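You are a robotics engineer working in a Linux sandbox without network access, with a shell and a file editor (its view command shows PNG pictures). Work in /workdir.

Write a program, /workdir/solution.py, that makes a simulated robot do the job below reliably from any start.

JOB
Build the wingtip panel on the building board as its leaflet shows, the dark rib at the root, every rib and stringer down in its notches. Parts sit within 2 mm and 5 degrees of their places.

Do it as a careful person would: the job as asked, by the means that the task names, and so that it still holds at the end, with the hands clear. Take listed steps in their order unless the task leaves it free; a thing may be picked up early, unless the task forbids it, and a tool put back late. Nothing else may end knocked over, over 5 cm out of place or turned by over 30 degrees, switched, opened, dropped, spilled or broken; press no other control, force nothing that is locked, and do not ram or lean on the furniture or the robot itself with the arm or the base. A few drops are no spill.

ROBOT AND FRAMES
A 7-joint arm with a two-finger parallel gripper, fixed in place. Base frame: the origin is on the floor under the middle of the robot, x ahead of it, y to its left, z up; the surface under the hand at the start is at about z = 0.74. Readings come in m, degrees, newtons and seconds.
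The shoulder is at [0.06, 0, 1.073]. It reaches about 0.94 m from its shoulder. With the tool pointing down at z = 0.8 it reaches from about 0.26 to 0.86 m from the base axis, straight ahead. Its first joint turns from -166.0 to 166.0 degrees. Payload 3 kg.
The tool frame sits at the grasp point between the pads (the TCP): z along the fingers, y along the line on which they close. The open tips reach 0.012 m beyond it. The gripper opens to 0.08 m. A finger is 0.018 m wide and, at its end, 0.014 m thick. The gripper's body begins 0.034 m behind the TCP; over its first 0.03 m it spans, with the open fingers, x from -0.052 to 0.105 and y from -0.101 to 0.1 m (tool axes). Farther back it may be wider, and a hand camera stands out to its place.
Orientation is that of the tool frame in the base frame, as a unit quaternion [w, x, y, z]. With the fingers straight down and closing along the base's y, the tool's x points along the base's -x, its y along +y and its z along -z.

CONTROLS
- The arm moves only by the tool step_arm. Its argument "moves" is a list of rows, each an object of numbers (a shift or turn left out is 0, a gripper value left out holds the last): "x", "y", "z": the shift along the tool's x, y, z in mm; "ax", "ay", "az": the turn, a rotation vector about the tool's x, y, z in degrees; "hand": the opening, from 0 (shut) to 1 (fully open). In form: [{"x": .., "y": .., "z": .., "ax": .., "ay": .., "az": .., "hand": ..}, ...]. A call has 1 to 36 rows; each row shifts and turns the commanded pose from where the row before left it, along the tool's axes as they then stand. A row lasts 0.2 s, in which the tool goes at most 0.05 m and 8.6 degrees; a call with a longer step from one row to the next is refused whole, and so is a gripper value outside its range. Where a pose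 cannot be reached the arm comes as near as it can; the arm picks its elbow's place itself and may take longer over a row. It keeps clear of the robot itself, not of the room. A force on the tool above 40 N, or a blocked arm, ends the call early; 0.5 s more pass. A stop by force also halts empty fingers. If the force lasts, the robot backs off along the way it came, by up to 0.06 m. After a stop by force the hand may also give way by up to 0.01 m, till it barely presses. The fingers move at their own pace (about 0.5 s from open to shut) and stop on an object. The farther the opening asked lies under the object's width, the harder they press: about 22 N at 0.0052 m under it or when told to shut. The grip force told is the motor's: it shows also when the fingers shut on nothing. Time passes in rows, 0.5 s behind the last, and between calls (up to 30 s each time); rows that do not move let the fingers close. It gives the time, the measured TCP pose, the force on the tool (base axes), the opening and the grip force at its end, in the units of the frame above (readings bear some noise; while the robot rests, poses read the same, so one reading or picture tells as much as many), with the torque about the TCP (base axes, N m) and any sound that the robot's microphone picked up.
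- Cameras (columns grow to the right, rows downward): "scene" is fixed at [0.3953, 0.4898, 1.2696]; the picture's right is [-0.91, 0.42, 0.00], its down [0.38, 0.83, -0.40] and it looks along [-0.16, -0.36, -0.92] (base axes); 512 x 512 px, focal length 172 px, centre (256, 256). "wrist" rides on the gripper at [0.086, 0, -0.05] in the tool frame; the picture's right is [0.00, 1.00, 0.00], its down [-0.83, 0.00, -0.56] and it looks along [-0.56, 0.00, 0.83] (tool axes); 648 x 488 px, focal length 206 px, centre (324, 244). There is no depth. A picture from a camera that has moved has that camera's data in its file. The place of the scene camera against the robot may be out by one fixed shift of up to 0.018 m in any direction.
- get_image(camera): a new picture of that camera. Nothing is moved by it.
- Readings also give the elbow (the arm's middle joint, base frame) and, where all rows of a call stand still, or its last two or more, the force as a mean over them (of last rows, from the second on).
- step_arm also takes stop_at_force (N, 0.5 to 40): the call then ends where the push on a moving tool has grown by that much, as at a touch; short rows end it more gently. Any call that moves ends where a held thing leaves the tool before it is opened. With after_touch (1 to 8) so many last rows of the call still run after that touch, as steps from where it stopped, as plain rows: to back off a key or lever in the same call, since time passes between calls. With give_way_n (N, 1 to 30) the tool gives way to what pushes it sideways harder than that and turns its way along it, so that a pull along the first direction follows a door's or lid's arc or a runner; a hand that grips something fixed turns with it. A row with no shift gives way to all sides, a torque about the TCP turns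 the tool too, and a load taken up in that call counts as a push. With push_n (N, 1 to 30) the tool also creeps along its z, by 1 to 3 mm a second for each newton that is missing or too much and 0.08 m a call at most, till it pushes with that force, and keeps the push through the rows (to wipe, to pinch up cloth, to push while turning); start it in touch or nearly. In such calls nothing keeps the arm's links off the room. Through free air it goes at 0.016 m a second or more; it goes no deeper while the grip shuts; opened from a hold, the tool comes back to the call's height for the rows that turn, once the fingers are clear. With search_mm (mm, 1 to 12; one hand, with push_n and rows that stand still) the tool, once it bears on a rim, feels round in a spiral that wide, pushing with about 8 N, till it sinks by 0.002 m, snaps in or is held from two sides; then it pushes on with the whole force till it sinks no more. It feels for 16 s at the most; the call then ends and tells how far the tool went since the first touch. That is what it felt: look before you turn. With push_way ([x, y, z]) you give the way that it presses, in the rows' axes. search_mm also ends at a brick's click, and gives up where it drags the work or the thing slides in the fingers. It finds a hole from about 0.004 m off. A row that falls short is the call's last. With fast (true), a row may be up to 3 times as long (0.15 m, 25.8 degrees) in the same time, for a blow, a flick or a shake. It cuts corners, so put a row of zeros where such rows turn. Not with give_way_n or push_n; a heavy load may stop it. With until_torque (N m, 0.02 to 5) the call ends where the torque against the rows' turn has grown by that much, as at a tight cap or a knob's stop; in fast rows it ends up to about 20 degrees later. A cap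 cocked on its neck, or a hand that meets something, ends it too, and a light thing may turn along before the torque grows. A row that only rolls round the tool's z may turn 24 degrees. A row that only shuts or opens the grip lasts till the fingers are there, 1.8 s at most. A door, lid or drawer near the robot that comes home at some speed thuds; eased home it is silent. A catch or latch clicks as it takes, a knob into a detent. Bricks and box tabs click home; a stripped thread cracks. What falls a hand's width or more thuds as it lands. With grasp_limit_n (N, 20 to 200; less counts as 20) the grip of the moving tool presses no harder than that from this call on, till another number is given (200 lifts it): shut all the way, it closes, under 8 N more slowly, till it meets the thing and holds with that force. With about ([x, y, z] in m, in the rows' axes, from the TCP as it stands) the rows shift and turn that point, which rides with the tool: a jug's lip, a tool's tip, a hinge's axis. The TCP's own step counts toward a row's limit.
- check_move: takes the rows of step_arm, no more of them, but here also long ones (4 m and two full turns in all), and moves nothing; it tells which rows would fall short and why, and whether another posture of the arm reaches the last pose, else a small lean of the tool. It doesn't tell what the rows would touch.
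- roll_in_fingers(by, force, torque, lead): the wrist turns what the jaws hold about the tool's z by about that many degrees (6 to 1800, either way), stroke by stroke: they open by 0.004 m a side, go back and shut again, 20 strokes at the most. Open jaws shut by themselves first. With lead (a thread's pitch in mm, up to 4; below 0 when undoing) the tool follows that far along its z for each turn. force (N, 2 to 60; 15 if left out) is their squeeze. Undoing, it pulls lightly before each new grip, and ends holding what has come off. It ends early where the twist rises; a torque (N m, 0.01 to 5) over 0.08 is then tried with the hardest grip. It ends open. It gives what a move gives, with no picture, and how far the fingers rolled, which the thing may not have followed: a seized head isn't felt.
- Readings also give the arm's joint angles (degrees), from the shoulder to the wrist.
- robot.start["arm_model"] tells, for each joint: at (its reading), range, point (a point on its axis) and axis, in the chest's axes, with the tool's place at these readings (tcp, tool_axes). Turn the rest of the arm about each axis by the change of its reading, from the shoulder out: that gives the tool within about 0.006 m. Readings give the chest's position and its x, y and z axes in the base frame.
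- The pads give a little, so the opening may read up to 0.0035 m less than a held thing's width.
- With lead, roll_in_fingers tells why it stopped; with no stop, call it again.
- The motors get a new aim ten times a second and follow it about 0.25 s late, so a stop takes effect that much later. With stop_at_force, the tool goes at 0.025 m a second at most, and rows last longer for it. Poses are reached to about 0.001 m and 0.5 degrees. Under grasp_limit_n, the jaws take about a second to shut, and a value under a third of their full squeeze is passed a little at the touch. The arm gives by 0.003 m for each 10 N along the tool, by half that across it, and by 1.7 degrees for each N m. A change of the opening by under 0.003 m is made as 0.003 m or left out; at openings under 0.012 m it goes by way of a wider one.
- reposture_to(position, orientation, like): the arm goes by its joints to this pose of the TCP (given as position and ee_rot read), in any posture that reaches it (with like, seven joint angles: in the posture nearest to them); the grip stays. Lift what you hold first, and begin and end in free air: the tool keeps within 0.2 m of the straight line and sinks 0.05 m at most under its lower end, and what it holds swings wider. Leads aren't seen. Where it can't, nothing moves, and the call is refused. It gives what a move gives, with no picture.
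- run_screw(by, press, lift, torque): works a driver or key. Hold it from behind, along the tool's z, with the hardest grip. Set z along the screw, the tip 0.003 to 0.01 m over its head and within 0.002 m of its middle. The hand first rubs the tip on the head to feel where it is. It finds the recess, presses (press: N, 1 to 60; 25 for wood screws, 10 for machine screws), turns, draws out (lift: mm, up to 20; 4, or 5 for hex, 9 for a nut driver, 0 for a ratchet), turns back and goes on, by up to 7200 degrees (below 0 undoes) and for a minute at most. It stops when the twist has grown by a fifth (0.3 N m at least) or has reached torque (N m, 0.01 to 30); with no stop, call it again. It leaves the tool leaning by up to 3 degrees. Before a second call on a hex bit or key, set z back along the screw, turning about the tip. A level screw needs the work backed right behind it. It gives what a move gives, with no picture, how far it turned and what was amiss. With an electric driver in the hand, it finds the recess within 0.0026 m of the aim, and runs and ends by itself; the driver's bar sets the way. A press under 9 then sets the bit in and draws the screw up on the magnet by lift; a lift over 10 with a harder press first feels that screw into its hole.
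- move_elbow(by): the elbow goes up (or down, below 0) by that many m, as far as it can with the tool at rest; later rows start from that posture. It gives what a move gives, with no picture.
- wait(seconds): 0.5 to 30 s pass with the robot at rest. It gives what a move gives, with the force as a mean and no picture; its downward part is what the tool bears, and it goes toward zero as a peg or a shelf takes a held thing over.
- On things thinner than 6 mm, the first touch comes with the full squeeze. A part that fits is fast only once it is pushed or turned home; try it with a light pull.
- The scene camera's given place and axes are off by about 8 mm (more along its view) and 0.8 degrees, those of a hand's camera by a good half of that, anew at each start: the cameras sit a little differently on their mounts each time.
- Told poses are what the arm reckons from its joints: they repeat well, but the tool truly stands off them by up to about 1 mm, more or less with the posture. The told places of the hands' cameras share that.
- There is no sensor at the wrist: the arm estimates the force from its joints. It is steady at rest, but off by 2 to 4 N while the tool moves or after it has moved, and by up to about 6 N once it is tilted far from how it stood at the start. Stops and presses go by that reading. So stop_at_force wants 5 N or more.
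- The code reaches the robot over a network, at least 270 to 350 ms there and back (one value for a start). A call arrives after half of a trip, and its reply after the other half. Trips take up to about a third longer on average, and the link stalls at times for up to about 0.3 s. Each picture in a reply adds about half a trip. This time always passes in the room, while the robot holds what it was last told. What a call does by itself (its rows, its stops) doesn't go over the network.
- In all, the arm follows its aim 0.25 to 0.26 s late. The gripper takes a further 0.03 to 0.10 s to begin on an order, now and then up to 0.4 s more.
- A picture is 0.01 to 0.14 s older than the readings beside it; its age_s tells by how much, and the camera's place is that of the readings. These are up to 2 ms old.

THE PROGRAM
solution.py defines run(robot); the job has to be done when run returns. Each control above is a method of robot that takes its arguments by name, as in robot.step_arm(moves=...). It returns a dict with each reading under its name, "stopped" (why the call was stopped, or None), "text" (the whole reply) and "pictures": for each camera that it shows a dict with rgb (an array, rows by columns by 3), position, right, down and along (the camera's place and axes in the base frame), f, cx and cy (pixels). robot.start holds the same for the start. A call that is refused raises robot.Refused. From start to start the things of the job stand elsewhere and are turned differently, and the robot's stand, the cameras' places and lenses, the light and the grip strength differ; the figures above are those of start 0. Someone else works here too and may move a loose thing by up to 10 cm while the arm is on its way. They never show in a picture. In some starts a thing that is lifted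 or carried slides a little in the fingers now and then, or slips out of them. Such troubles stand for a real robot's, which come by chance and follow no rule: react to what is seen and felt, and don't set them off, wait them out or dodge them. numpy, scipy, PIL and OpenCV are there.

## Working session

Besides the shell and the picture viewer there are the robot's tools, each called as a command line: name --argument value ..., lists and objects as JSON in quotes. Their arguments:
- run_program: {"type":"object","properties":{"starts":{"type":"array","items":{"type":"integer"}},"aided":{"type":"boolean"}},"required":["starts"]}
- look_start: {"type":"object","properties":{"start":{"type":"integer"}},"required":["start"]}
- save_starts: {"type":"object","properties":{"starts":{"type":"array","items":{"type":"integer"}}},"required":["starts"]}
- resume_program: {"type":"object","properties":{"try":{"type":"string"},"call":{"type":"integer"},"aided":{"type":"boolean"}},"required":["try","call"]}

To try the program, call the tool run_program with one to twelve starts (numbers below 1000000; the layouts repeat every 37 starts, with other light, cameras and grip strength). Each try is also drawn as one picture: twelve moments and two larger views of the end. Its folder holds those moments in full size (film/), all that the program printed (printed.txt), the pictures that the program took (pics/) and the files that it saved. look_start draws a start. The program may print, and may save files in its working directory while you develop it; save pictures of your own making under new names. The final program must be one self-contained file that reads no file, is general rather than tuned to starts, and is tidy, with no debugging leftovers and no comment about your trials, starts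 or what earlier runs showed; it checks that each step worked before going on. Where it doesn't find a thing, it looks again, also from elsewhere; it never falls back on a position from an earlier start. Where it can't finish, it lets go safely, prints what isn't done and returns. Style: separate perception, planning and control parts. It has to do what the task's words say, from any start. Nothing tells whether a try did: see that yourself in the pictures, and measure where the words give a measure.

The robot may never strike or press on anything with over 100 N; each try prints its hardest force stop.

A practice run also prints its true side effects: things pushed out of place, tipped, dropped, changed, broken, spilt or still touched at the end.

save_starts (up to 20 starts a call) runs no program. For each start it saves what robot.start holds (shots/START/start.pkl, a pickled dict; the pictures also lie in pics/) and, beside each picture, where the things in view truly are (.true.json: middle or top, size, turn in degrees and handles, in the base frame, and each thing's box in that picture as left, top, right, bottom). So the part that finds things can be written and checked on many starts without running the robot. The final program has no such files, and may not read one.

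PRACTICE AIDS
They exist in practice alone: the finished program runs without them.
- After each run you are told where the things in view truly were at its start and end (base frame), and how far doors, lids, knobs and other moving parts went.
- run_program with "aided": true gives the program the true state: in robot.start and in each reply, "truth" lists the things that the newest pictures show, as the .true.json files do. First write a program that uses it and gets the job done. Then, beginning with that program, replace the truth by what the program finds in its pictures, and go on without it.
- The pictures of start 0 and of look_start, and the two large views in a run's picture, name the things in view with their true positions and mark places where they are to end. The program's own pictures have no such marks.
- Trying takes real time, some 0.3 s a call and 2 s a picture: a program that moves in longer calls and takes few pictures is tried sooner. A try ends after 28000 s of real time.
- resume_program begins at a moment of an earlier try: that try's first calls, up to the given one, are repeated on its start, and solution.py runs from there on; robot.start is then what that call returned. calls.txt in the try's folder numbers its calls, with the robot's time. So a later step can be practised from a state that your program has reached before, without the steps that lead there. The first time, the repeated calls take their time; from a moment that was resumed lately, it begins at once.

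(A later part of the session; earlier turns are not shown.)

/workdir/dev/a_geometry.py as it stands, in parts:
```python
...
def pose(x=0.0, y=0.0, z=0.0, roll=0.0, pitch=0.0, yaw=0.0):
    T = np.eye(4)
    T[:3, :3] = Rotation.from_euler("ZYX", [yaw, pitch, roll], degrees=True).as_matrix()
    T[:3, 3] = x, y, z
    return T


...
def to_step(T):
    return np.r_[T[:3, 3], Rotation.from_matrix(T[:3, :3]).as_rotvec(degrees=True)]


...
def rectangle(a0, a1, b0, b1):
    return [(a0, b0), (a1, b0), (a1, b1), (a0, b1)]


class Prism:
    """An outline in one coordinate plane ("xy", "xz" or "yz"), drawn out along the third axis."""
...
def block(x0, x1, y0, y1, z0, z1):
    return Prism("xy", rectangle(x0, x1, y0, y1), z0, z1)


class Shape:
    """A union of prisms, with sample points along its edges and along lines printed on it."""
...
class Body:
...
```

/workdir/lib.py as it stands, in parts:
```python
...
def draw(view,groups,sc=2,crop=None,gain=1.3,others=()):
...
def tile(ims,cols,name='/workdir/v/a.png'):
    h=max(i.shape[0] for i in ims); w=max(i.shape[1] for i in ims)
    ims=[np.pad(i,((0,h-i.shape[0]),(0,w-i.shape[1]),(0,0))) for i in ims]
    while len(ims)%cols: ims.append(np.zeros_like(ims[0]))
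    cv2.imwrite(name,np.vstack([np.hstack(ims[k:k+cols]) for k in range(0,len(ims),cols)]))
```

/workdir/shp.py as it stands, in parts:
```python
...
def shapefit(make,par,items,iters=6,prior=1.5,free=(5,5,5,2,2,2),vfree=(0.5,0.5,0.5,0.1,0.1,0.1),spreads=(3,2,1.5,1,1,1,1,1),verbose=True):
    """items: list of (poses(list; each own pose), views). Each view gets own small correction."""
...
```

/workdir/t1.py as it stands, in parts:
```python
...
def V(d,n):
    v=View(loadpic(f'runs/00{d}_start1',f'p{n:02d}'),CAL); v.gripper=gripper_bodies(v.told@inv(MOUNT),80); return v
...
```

View /workdir/v/a.png

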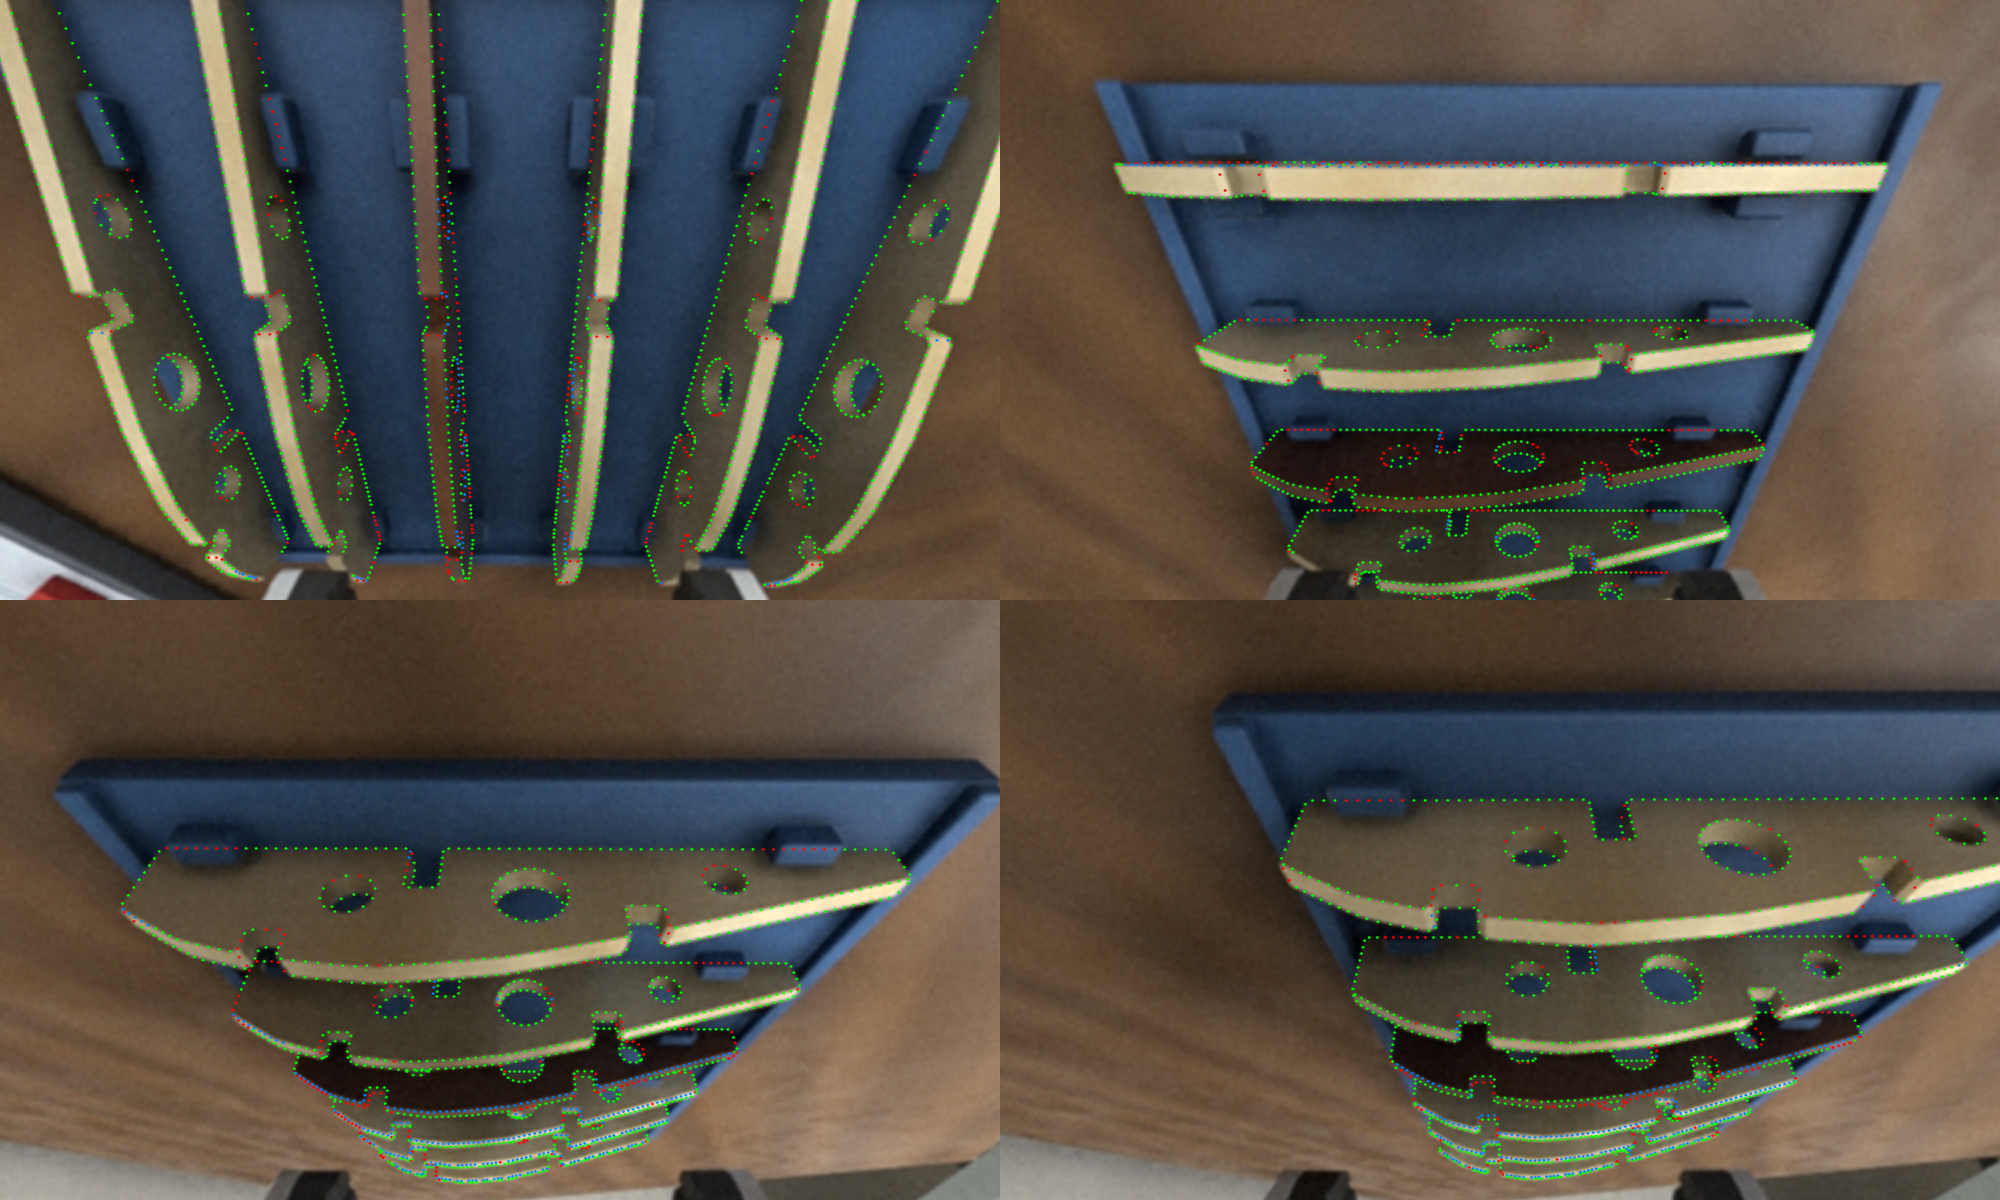

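```bash
cd /workdir && cat > t5.py <<'E'
from shp import *
def ns(whole,notched,n,L):
    cuts = [-L] + [x + side * n / 2 for x in STATIONS for side in (-1, 1)] + [L]
    return Shape([whole] + [Prism("yz", notched, a, b) for a, b in zip(cuts[::2], cuts[1::2])])
def mkle(n,L,d,z0,z1,y2,z2,y3,z3,y4,z4,y5,z5,y6):
    nose=[(d,0),(y6,0),(y5,z5),(y4,z4),(y3,z3),(y2,z2),(d,z1)]
    return ns(Prism("yz",nose,-L,L),[(-8,0),(d,0),(d,z1),(-8,z0)],n,L)
def mkte(n,L,d,z0,z1,z2,y0):
    return ns(Prism("yz",[(y0,0),(d,0),(d,z1),(y0,z0)],-L,L),[(d,0),(11,0),(11,z2),(d,z1)],n,L)
def mksp(n,L,d,t,h):
    return ns(block(-L,L,-t/2,t/2,0,d),rectangle(-t/2,t/2,d,h),n,L)
def mkst(L,t,h): return Shape([block(-L,L,-t/2,t/2,0,h)])
views=lambda:[V(5,i) for i in range(15,23)]+[V(6,i) for i in range(14,18)]
bs=[]
for sh,x,y,z,yaw in((LEADING_EDGE,536,181,754,56),(TRAILING_EDGE,573,156,754,56),(STRINGER,607,134,754,56),(STRINGER,634,116,754,56),(SPAR,743,109,740,42)):
    b=Body(sh,pose(x,y,z,yaw=yaw)); f=fit(views(),[b],[5,5,1,.3,.3,2],search=[((1,5),(4,2)),((0,),(4,))]); print(to_step(inv(b.pose)@f.pose),f.support,f.lengthwise,f.samples); bs.append(Body(sh,f.pose))
fr=(.5,.5,.1,.1,.1,.5); ims=[]
vs=views(); sh,Q=shapefit(mkle,dict(n=4.6,L=158.1,d=-1,z0=18.5,z1=16.5,y2=3.5,z2=14,y3=7,z3=10.5,y4=8,z4=6,y5=7,z5=2,y6=4.3),[([bs[0].pose],vs,bs[1:])],free=fr,verbose=False); ims+=[draw(vs[k],[Body(sh,Q[0][0])],1.5,others=bs[1:]) for k in (4,10)]
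vs=views(); sh,Q=shapefit(mkte,dict(n=4.6,L=158.1,d=3,z0=4.2,z1=8.5,z2=11.1,y0=-11),[([bs[1].pose],vs,bs[:1])],free=fr,verbose=False); ims+=[draw(vs[k],[Body(sh,Q[0][0])],1.5,others=bs[:1]) for k in (4,9)]
vs=views()+[V(6,i) for i in (20,21,22)]; sh,Q=shapefit(mksp,dict(n=4.6,L=158.1,d=11.1,t=6,h=22.1),[([bs[4].pose],vs,bs[:4])],free=fr,verbose=False); ims+=[draw(vs[k],[Body(sh,Q[0][0])],1.5) for k in (-1,-2)]
vs=views(); sh,Q=shapefit(mkst,dict(L=158.1,t=6,h=6),[([bs[2].pose,bs[3].pose],vs,bs[:2])],free=fr,verbose=False)
tile(ims,2)
E
python3 t5.py | grep -v '^it [0-4]'
```

```text
[ 0.99  1.91  0.33  1.03 -0.03  0.33] 0.6900146840593294 0.6458016295386267 2023.9750000000001
[ 1.31  1.39 -0.04 -0.15 -0.02  0.32] 0.8656673611029787 0.8222342948241768 3202.325
[ 0.79  1.8  -0.01 -0.76 -0.04  0.31] 0.8735284947063081 0.7064210872467309 3183.425
[ 0.83  1.31  0.01 -0.68 -0.06  0.34] 0.824693807574809 0.6495663457092773 3496.4750000000004
[ 0.65  1.98 -0.11 -0.48 -0.03  0.41] 0.7553780687467488 0.7413608257118618 2869.4
it 5 support 0.79362089260386
n           4.60 ->    4.45 +-0.06
L         158.10 ->  157.98 +-0.09
d          -1.00 ->   -1.07 +-0.07
z0         18.50 ->   19.02 +-0.13
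z1         16.50 ->   16.38 +-0.14
y2          3.50 ->    3.25 +-1.01
z2         14.00 ->   13.89 +-0.76
y3          7.00 ->    7.12 +-0.21
z3         10.50 ->   10.46 +-0.29
y4          8.00 ->    7.95 +-0.05
z4          6.00 ->    5.78 +-0.60
y5          7.00 ->    6.96 +-0.38
z5          2.00 ->    2.00 +-0.90
y6          4.30 ->    4.21 +-1.00
pose [ 0.18  0.08 -0.04 -0.02 -0.02 -0.03]
it 5 support 0.9319097994009752
n           4.60 ->    4.39 +-0.05
L         158.10 ->  158.13 +-0.08
d           3.00 ->    3.06 +-0.07
z0          4.20 ->    3.88 +-0.07
z1          8.50 ->    8.44 +-0.08
z2         11.10 ->   10.78 +-0.05
y0        -11.00 ->  -11.15 +-0.05
pose [-0.08  0.04  0.03 -0.01 -0.04  0.02]
it 5 support 0.8028716357739105
n           4.60 ->    4.66 +-0.06
L         158.10 ->  157.85 +-0.10
d          11.10 ->   10.94 +-0.15
t           6.00 ->    6.11 +-0.03
h          22.10 ->   21.95 +-0.05
pose [ 0.02 -0.1   0.01 -0.07 -0.02  0.02]
it 5 support 0.9080270338219395
L         158.10 ->  158.08 +-0.18
t           6.00 ->    6.11 +-0.02
h           6.00 ->    5.63 +-0.03
pose [-0.02  0.02  0.06 -0.07 -0.    0.03]
pose [ 0.02 -0.21 -0.04 -0.06  0.02 -0.01]
```

View /workdir/v/a.png

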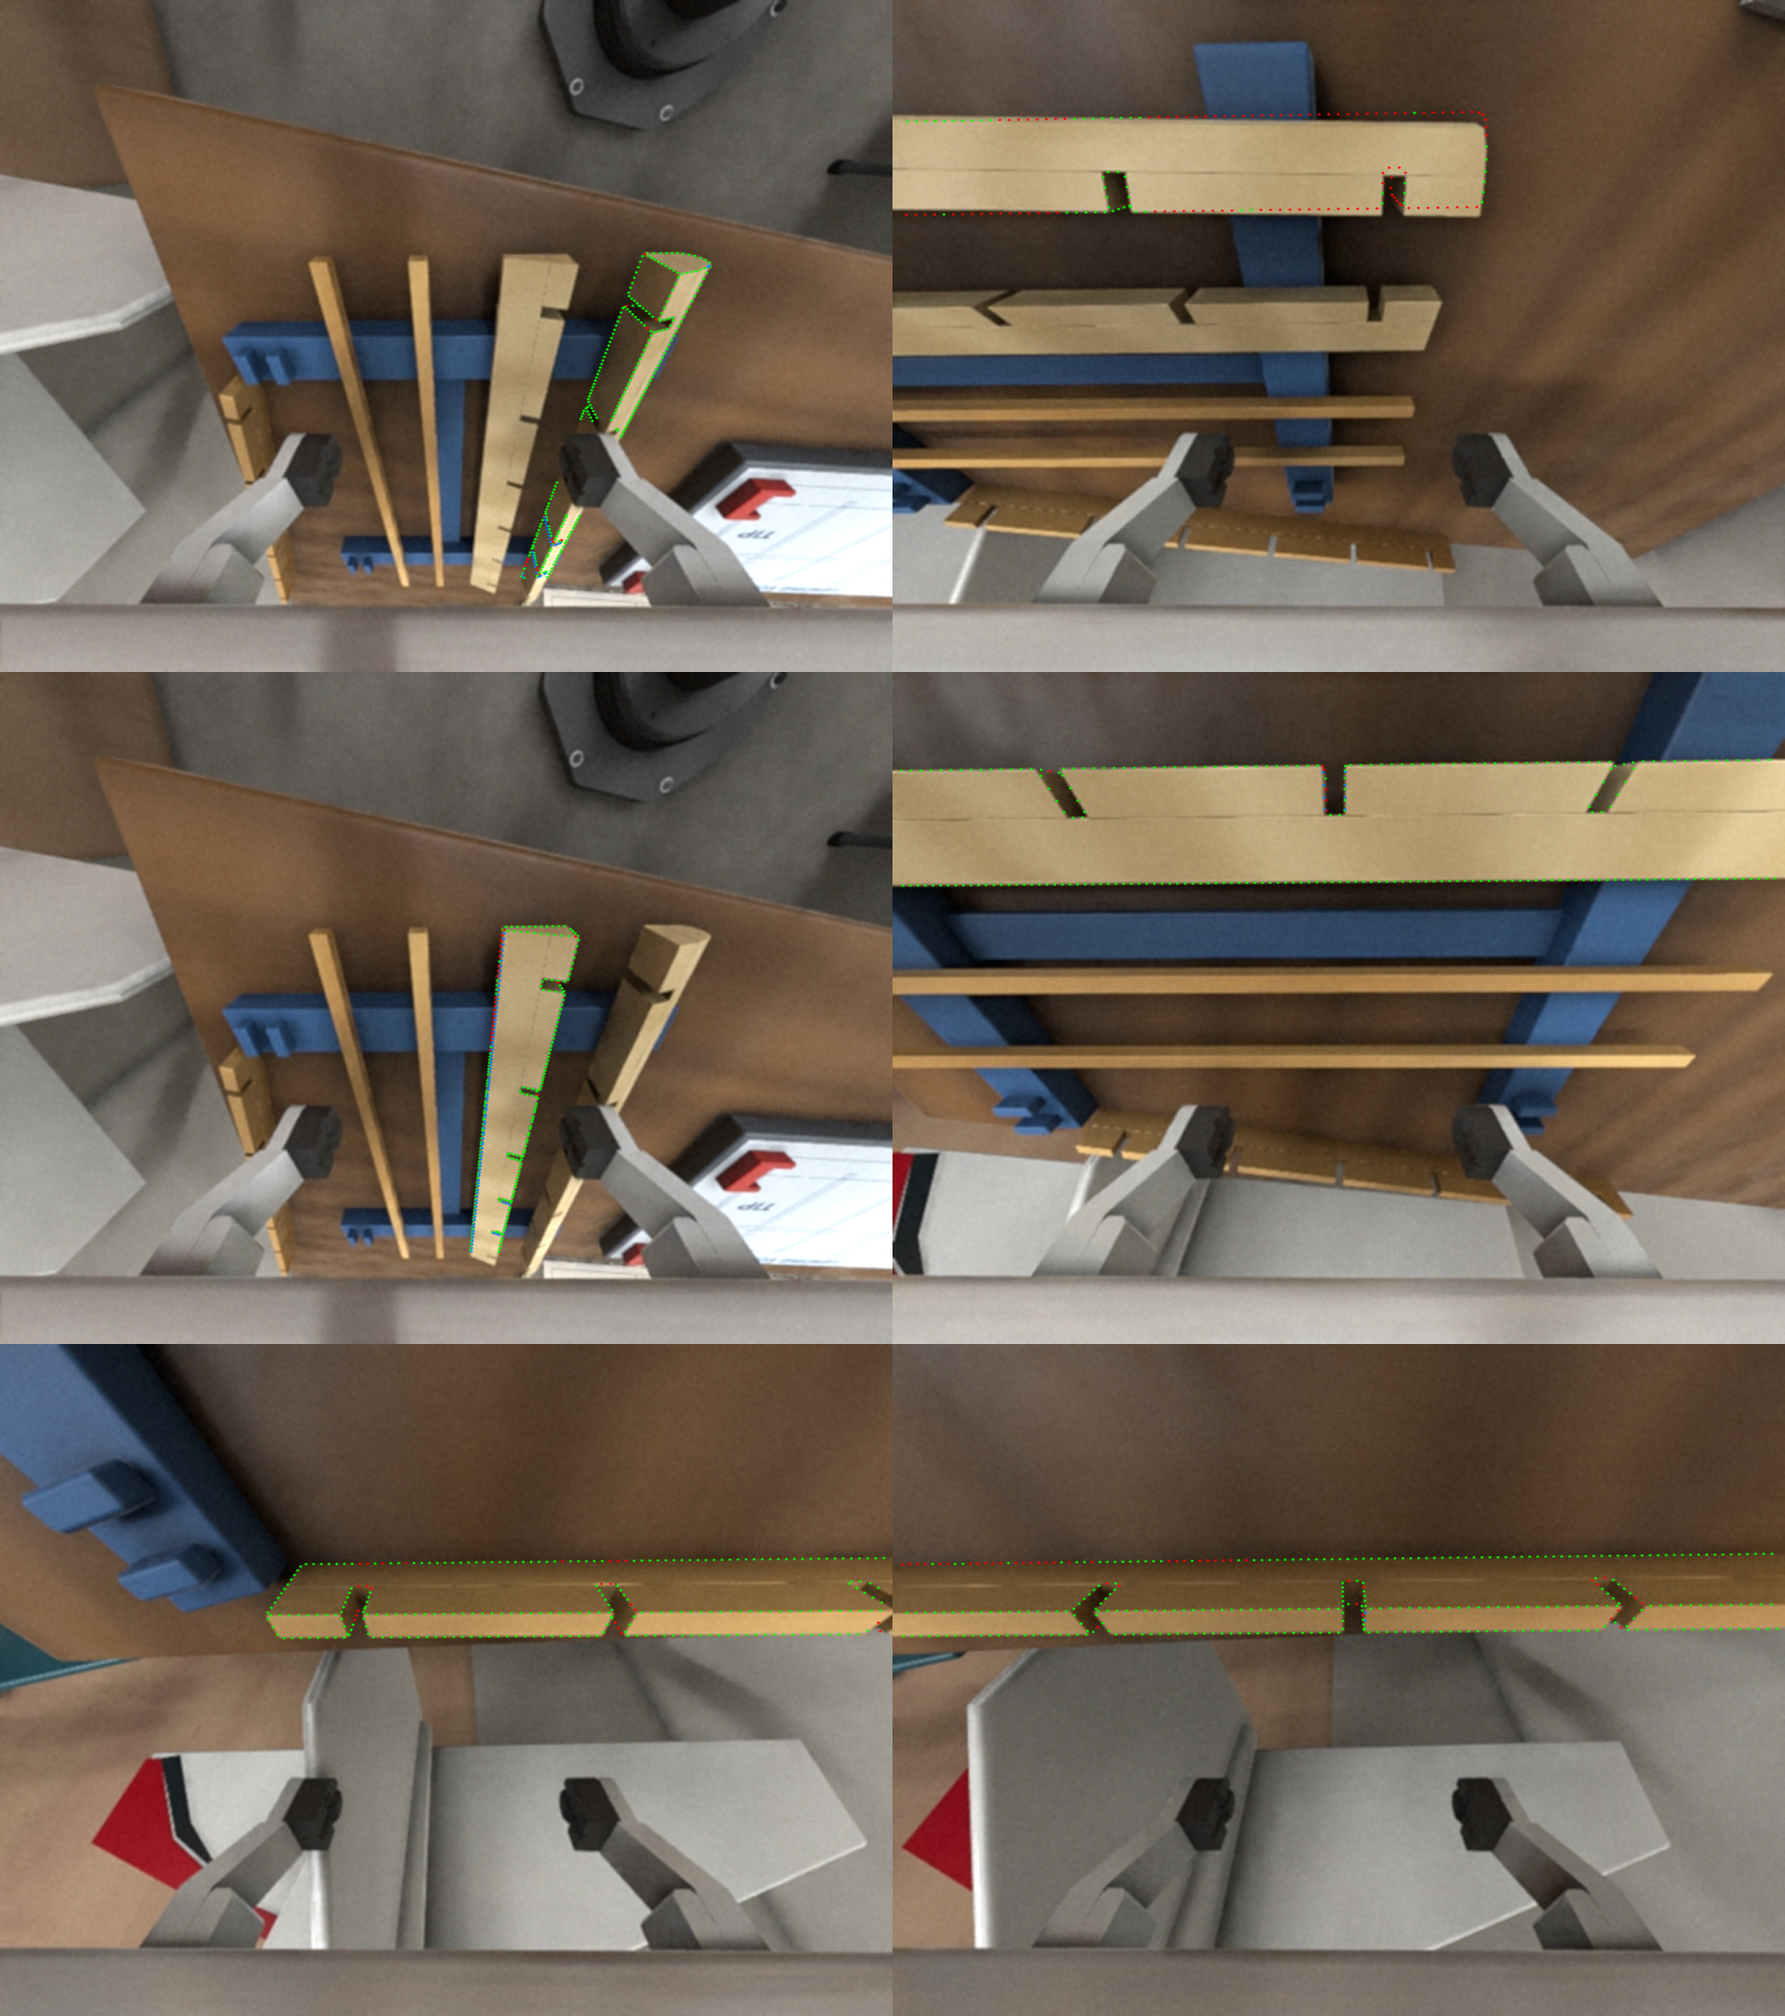

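```bash
cd /workdir && cat > t6.py <<'E'
from shp import *
def mkrack(X,Y,fz,r0,r1,rz,cx,cl,c0,c1,cz):
    p=[block(-X,X,-Y,Y,0,fz)]+[block(min(s*r0,s*r1),max(s*r0,s*r1),-Y,Y,fz,rz) for s in (-1,1)]
    p+=[block(s*cx-cl,s*cx+cl,y+min(t*c0,t*c1),y+max(t*c0,t*c1),fz,cz) for s in (-1,1) for t in (-1,1) for y in RACK_SLOTS]
    return Shape(p)
H=pose(119.5,656,740,yaw=14)@pose(-0.7,0.6,0,yaw=-0.35)
views=[V(5,i) for i in range(9,15)]+[V(6,i) for i in range(9,14)]
ribs=[Body(RIB,H@pose(y=y,z=8)) for y in RACK_SLOTS]
sh,Q=shapefit(mkrack,dict(X=80.6,Y=100.1,fz=8.1,r0=76.1,r1=80.2,rz=14.2,cx=55,cl=6.1,c0=2.5,c1=6.2,cz=15.2),[([H],views,ribs)],free=(.2,.2,.1,.1,.1,.1),verbose=False,iters=8,prior=3)
ims=[draw(views[k],[Body(sh,Q[0][0])],1.5,others=ribs) for k in (4,6)]
def mkrest(x0,x1,y0,y1,h,b0,b1,bh,cl,cy,c0,c1,cz):
    p=[block(min(s*x0,s*x1),max(s*x0,s*x1),y0,y1,0,h) for s in (-1,1)]+[block(-x0,x0,b0,b1,0,bh)]
    p+=[block(s*(x0+x1)/2-cl,s*(x0+x1)/2+cl,cy+min(t*c0,t*c1),cy+max(t*c0,t*c1),h,cz) for s in (-1,1) for t in (-1,1)]
    return Shape(p)
R=pose(598,140,740,yaw=56)@pose(1,1.5,yaw=.33)
vs=[V(5,i) for i in range(15,23)]+[V(6,i) for i in (14,15,16,17,22)]
bs=[Body(sh,pose(x,y,z,yaw=yaw)@pose(1,1.5,yaw=.33)) for sh,x,y,z,yaw in((LEADING_EDGE,536,181,754,56),(TRAILING_EDGE,573,156,754,56),(STRINGER,607,134,754,56),(STRINGER,634,116,754,56),(SPAR,743,109,740,42))]
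sh,Q=shapefit(mkrest,dict(x0=104.1,x1=124.1,y0=-95,y1=95.2,h=14.1,b0=-8,b1=8.1,bh=6.1,cl=6.1,cy=-78,c0=3.5,c1=7.6,cz=22.2),[([R],vs,bs)],free=(.2,.2,.1,.1,.1,.1),verbose=False,iters=8,prior=5,spreads=(6,6,4,3,2,1.5,1,1))
ims+=[draw(vs[k],[Body(sh,Q[0][0])],1.5,others=bs) for k in (0,4,6,12)]
tile(ims,2)
E
python3 t6.py | grep -v '^it [0-6]'
```

```text
it 7 support 0.5415326749335037
X          80.60 ->   80.62 +-0.11
Y         100.10 ->  100.21 +-0.05
fz          8.10 ->    7.03 +-0.05
r0         76.10 ->   75.53 +-0.10
r1         80.20 ->   78.66 +-0.10
rz         14.20 ->   14.43 +-0.08
cx         55.00 ->   55.27 +-0.09
cl          6.10 ->    6.36 +-0.07
c0          2.50 ->    2.54 +-0.05
c1          6.20 ->    6.62 +-0.05
cz         15.20 ->   13.19 +-0.08
pose [ 0.06  0.21  0.04 -0.08 -0.04 -0.05]
it 7 support 0.8394462166537715
x0        104.10 ->  100.19 +-0.10
x1        124.10 ->  124.19 +-0.12
y0        -95.00 ->  -95.18 +-0.30
y1         95.20 ->   94.49 +-0.26
h          14.10 ->   13.20 +-0.05
b0         -8.00 ->   -9.03 +-0.28
b1          8.10 ->    7.62 +-0.26
bh          6.10 ->    3.73 +-0.13
cl          6.10 ->    7.32 +-0.05
cy        -78.00 ->  -78.55 +-0.28
c0          3.50 ->    3.94 +-0.05
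c1          7.60 ->    9.32 +-0.05
cz         22.20 ->   21.16 +-0.07
pose [-0.21 -0.    0.08 -0.06 -0.04  0.01]
```

View /workdir/v/a.png

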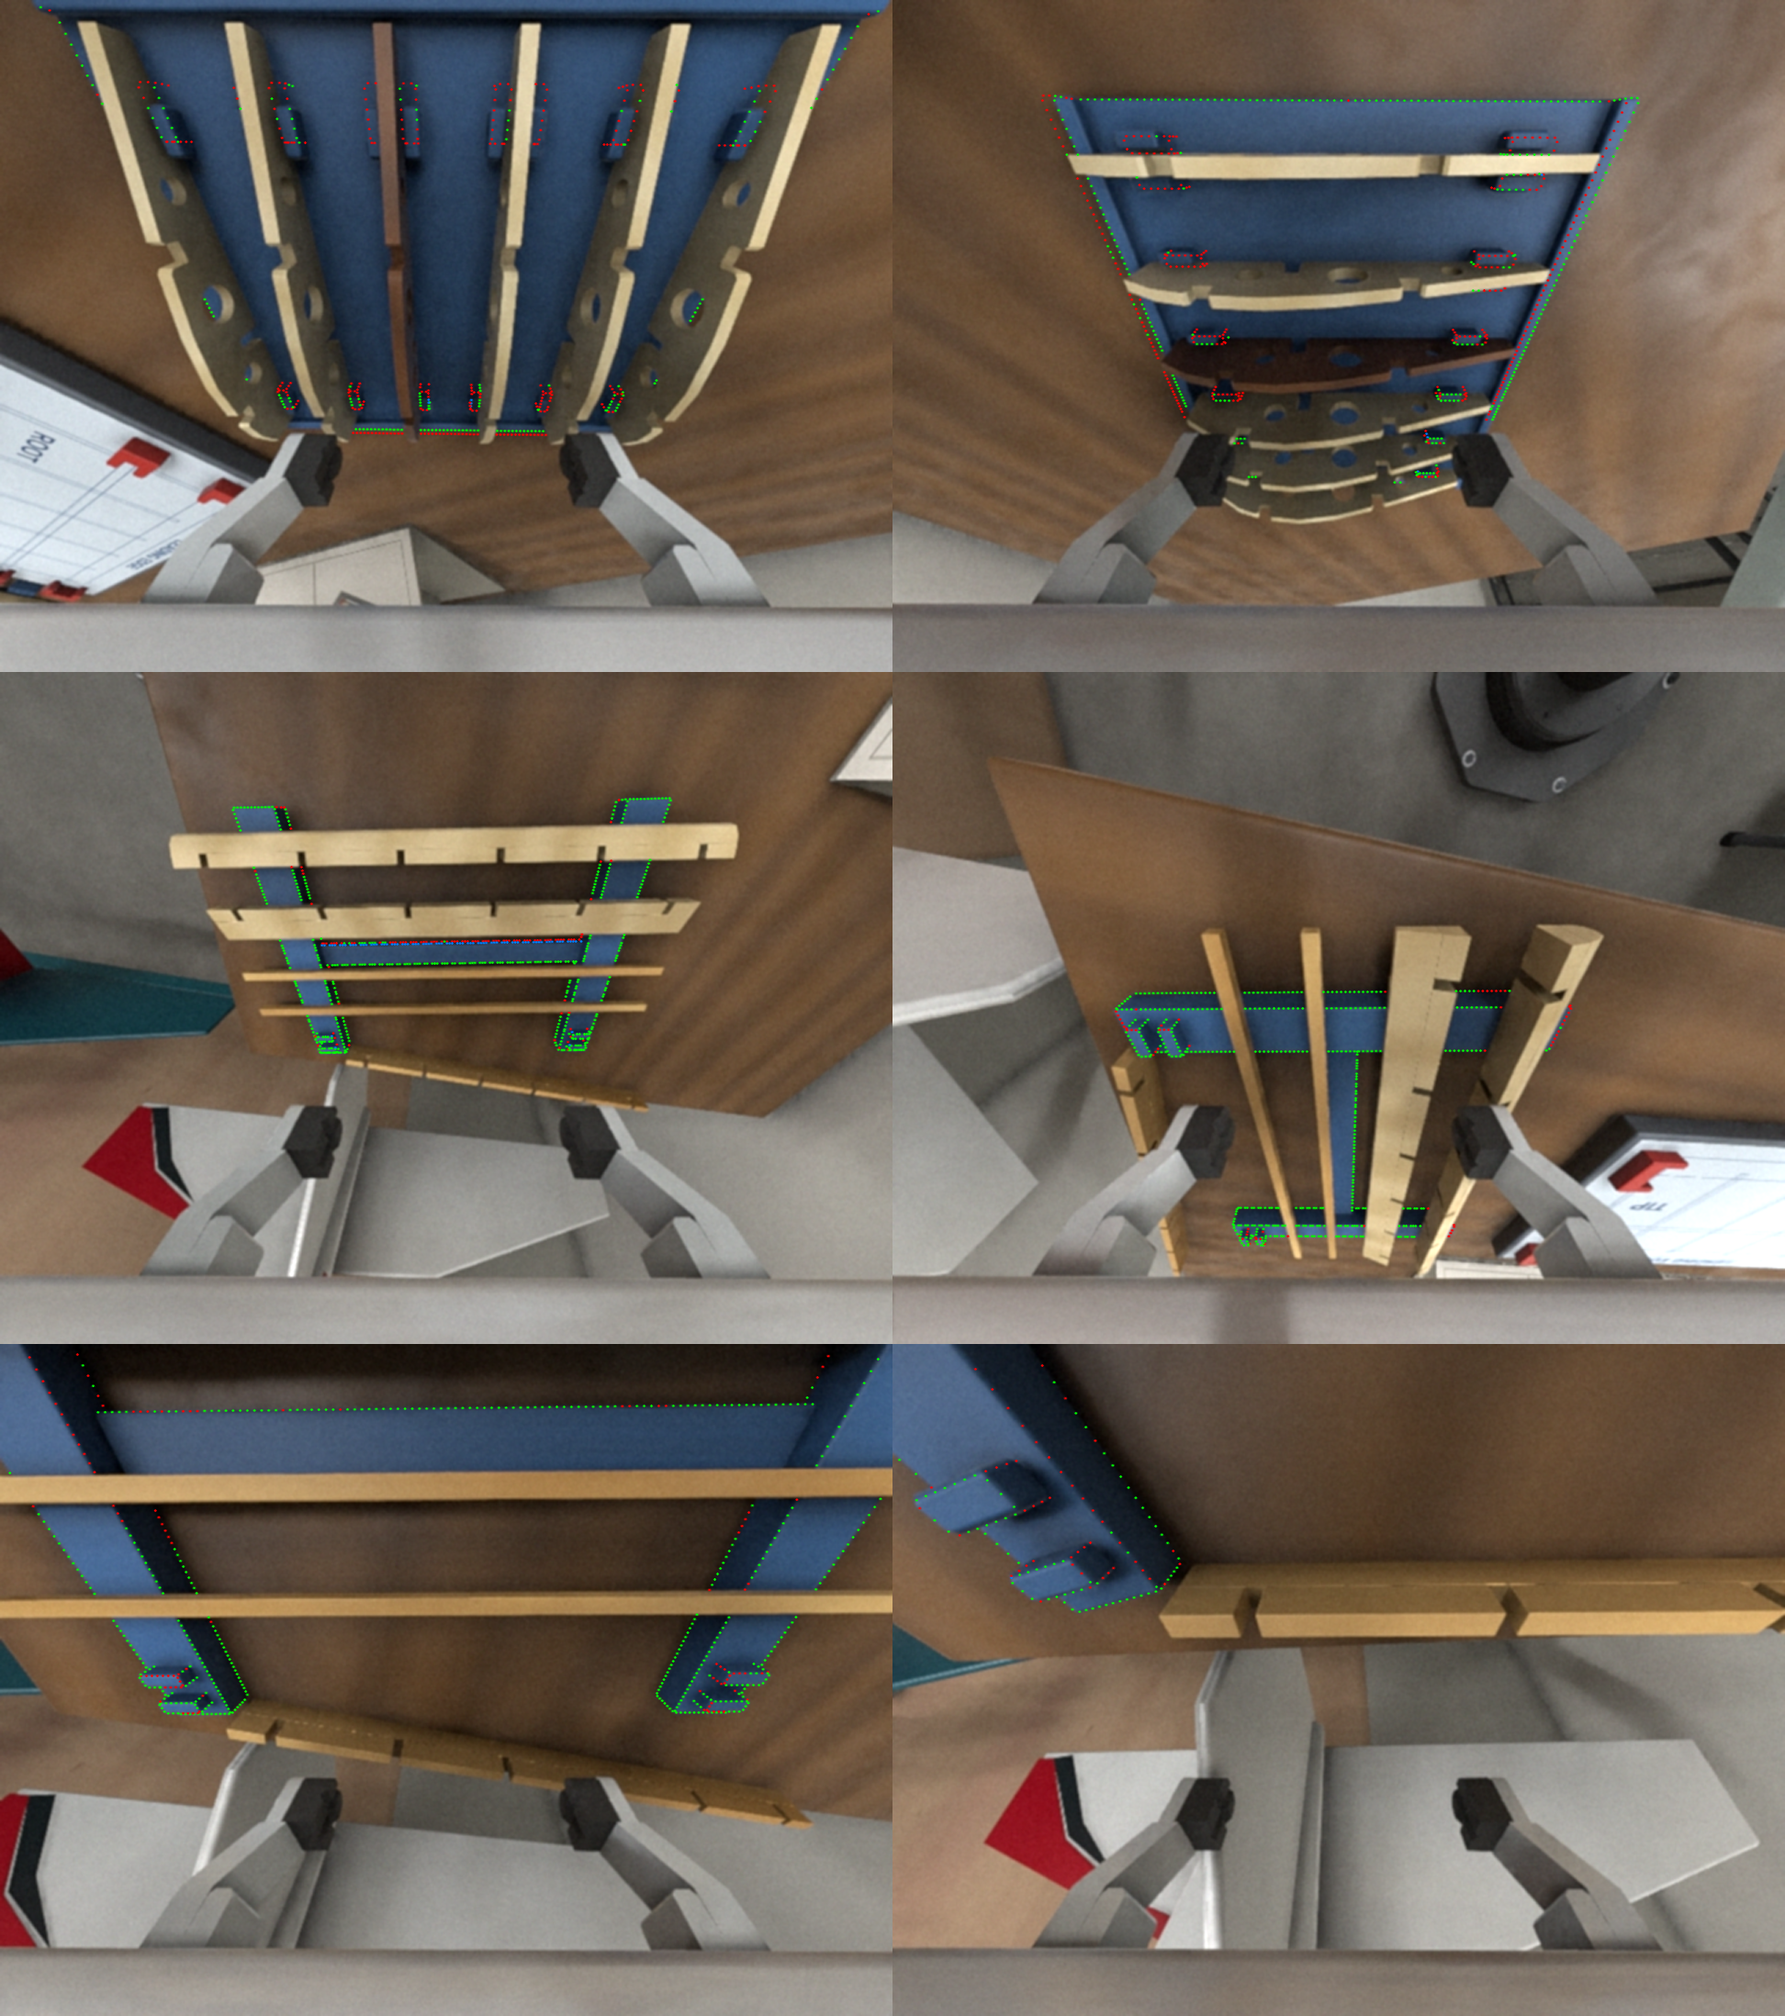

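```bash
cd /workdir && cat > t6.py <<'E'
from shp import *
def mkrack(X0,X1,Y,fz,a0,a1,b0,b1,rz,ca,cb,cl,c0,c1,cz):
    p=[block(X0,X1,-Y,Y,0,fz),block(a0,a1,-Y,Y,fz,rz),block(b0,b1,-Y,Y,fz,rz)]
    p+=[block(cx-cl,cx+cl,y+min(t*c0,t*c1),y+max(t*c0,t*c1),fz,cz) for cx in (ca,cb) for t in (-1,1) for y in RACK_SLOTS]
    return Shape(p)
H=pose(119.5,656,740,yaw=14)@pose(-0.7,0.6,0,yaw=-0.35)
views=[V(5,i) for i in range(9,15)]+[V(6,i) for i in range(9,14)]
ribs=[Body(RIB,H@pose(y=y,z=8)) for y in RACK_SLOTS]
sh,Q=shapefit(mkrack,dict(X0=-80.6,X1=79,Y=100.1,fz=8.1,a0=-79.1,a1=-75.2,b0=73.5,b1=77.6,rz=14.2,ca=-52,cb=57,cl=6.1,c0=2.5,c1=6.2,cz=15.2),[([H],views,ribs)],free=(.02,.2,.02,.1,.1,.1),verbose=False,iters=8,prior=3,spreads=(5,4,3,2,1.5,1,1,1))
ims=[draw(views[k],[Body(sh,Q[0][0])],1.5,others=ribs) for k in (4,6,7,5)]
tile(ims,2)
E
python3 t6.py | grep -v '^it [0-6]'
```

```text
it 7 support 0.8182106532043699
X0        -80.60 ->  -81.01 +-0.18
X1         79.00 ->   80.52 +-0.22
Y         100.10 ->   99.82 +-0.04
fz          8.10 ->    7.11 +-0.05
a0        -79.10 ->  -79.59 +-0.18
a1        -75.20 ->  -74.98 +-0.18
b0         73.50 ->   74.47 +-0.20
b1         77.60 ->   79.35 +-0.20
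rz         14.20 ->   11.47 +-0.07
ca        -52.00 ->  -51.33 +-0.17
cb         57.00 ->   58.87 +-0.19
cl          6.10 ->    5.46 +-0.03
c0          2.50 ->    3.07 +-0.05
c1          6.20 ->    7.31 +-0.04
cz         15.20 ->   13.94 +-0.07
pose [ 0.    0.08  0.    0.01 -0.02 -0.06]
```

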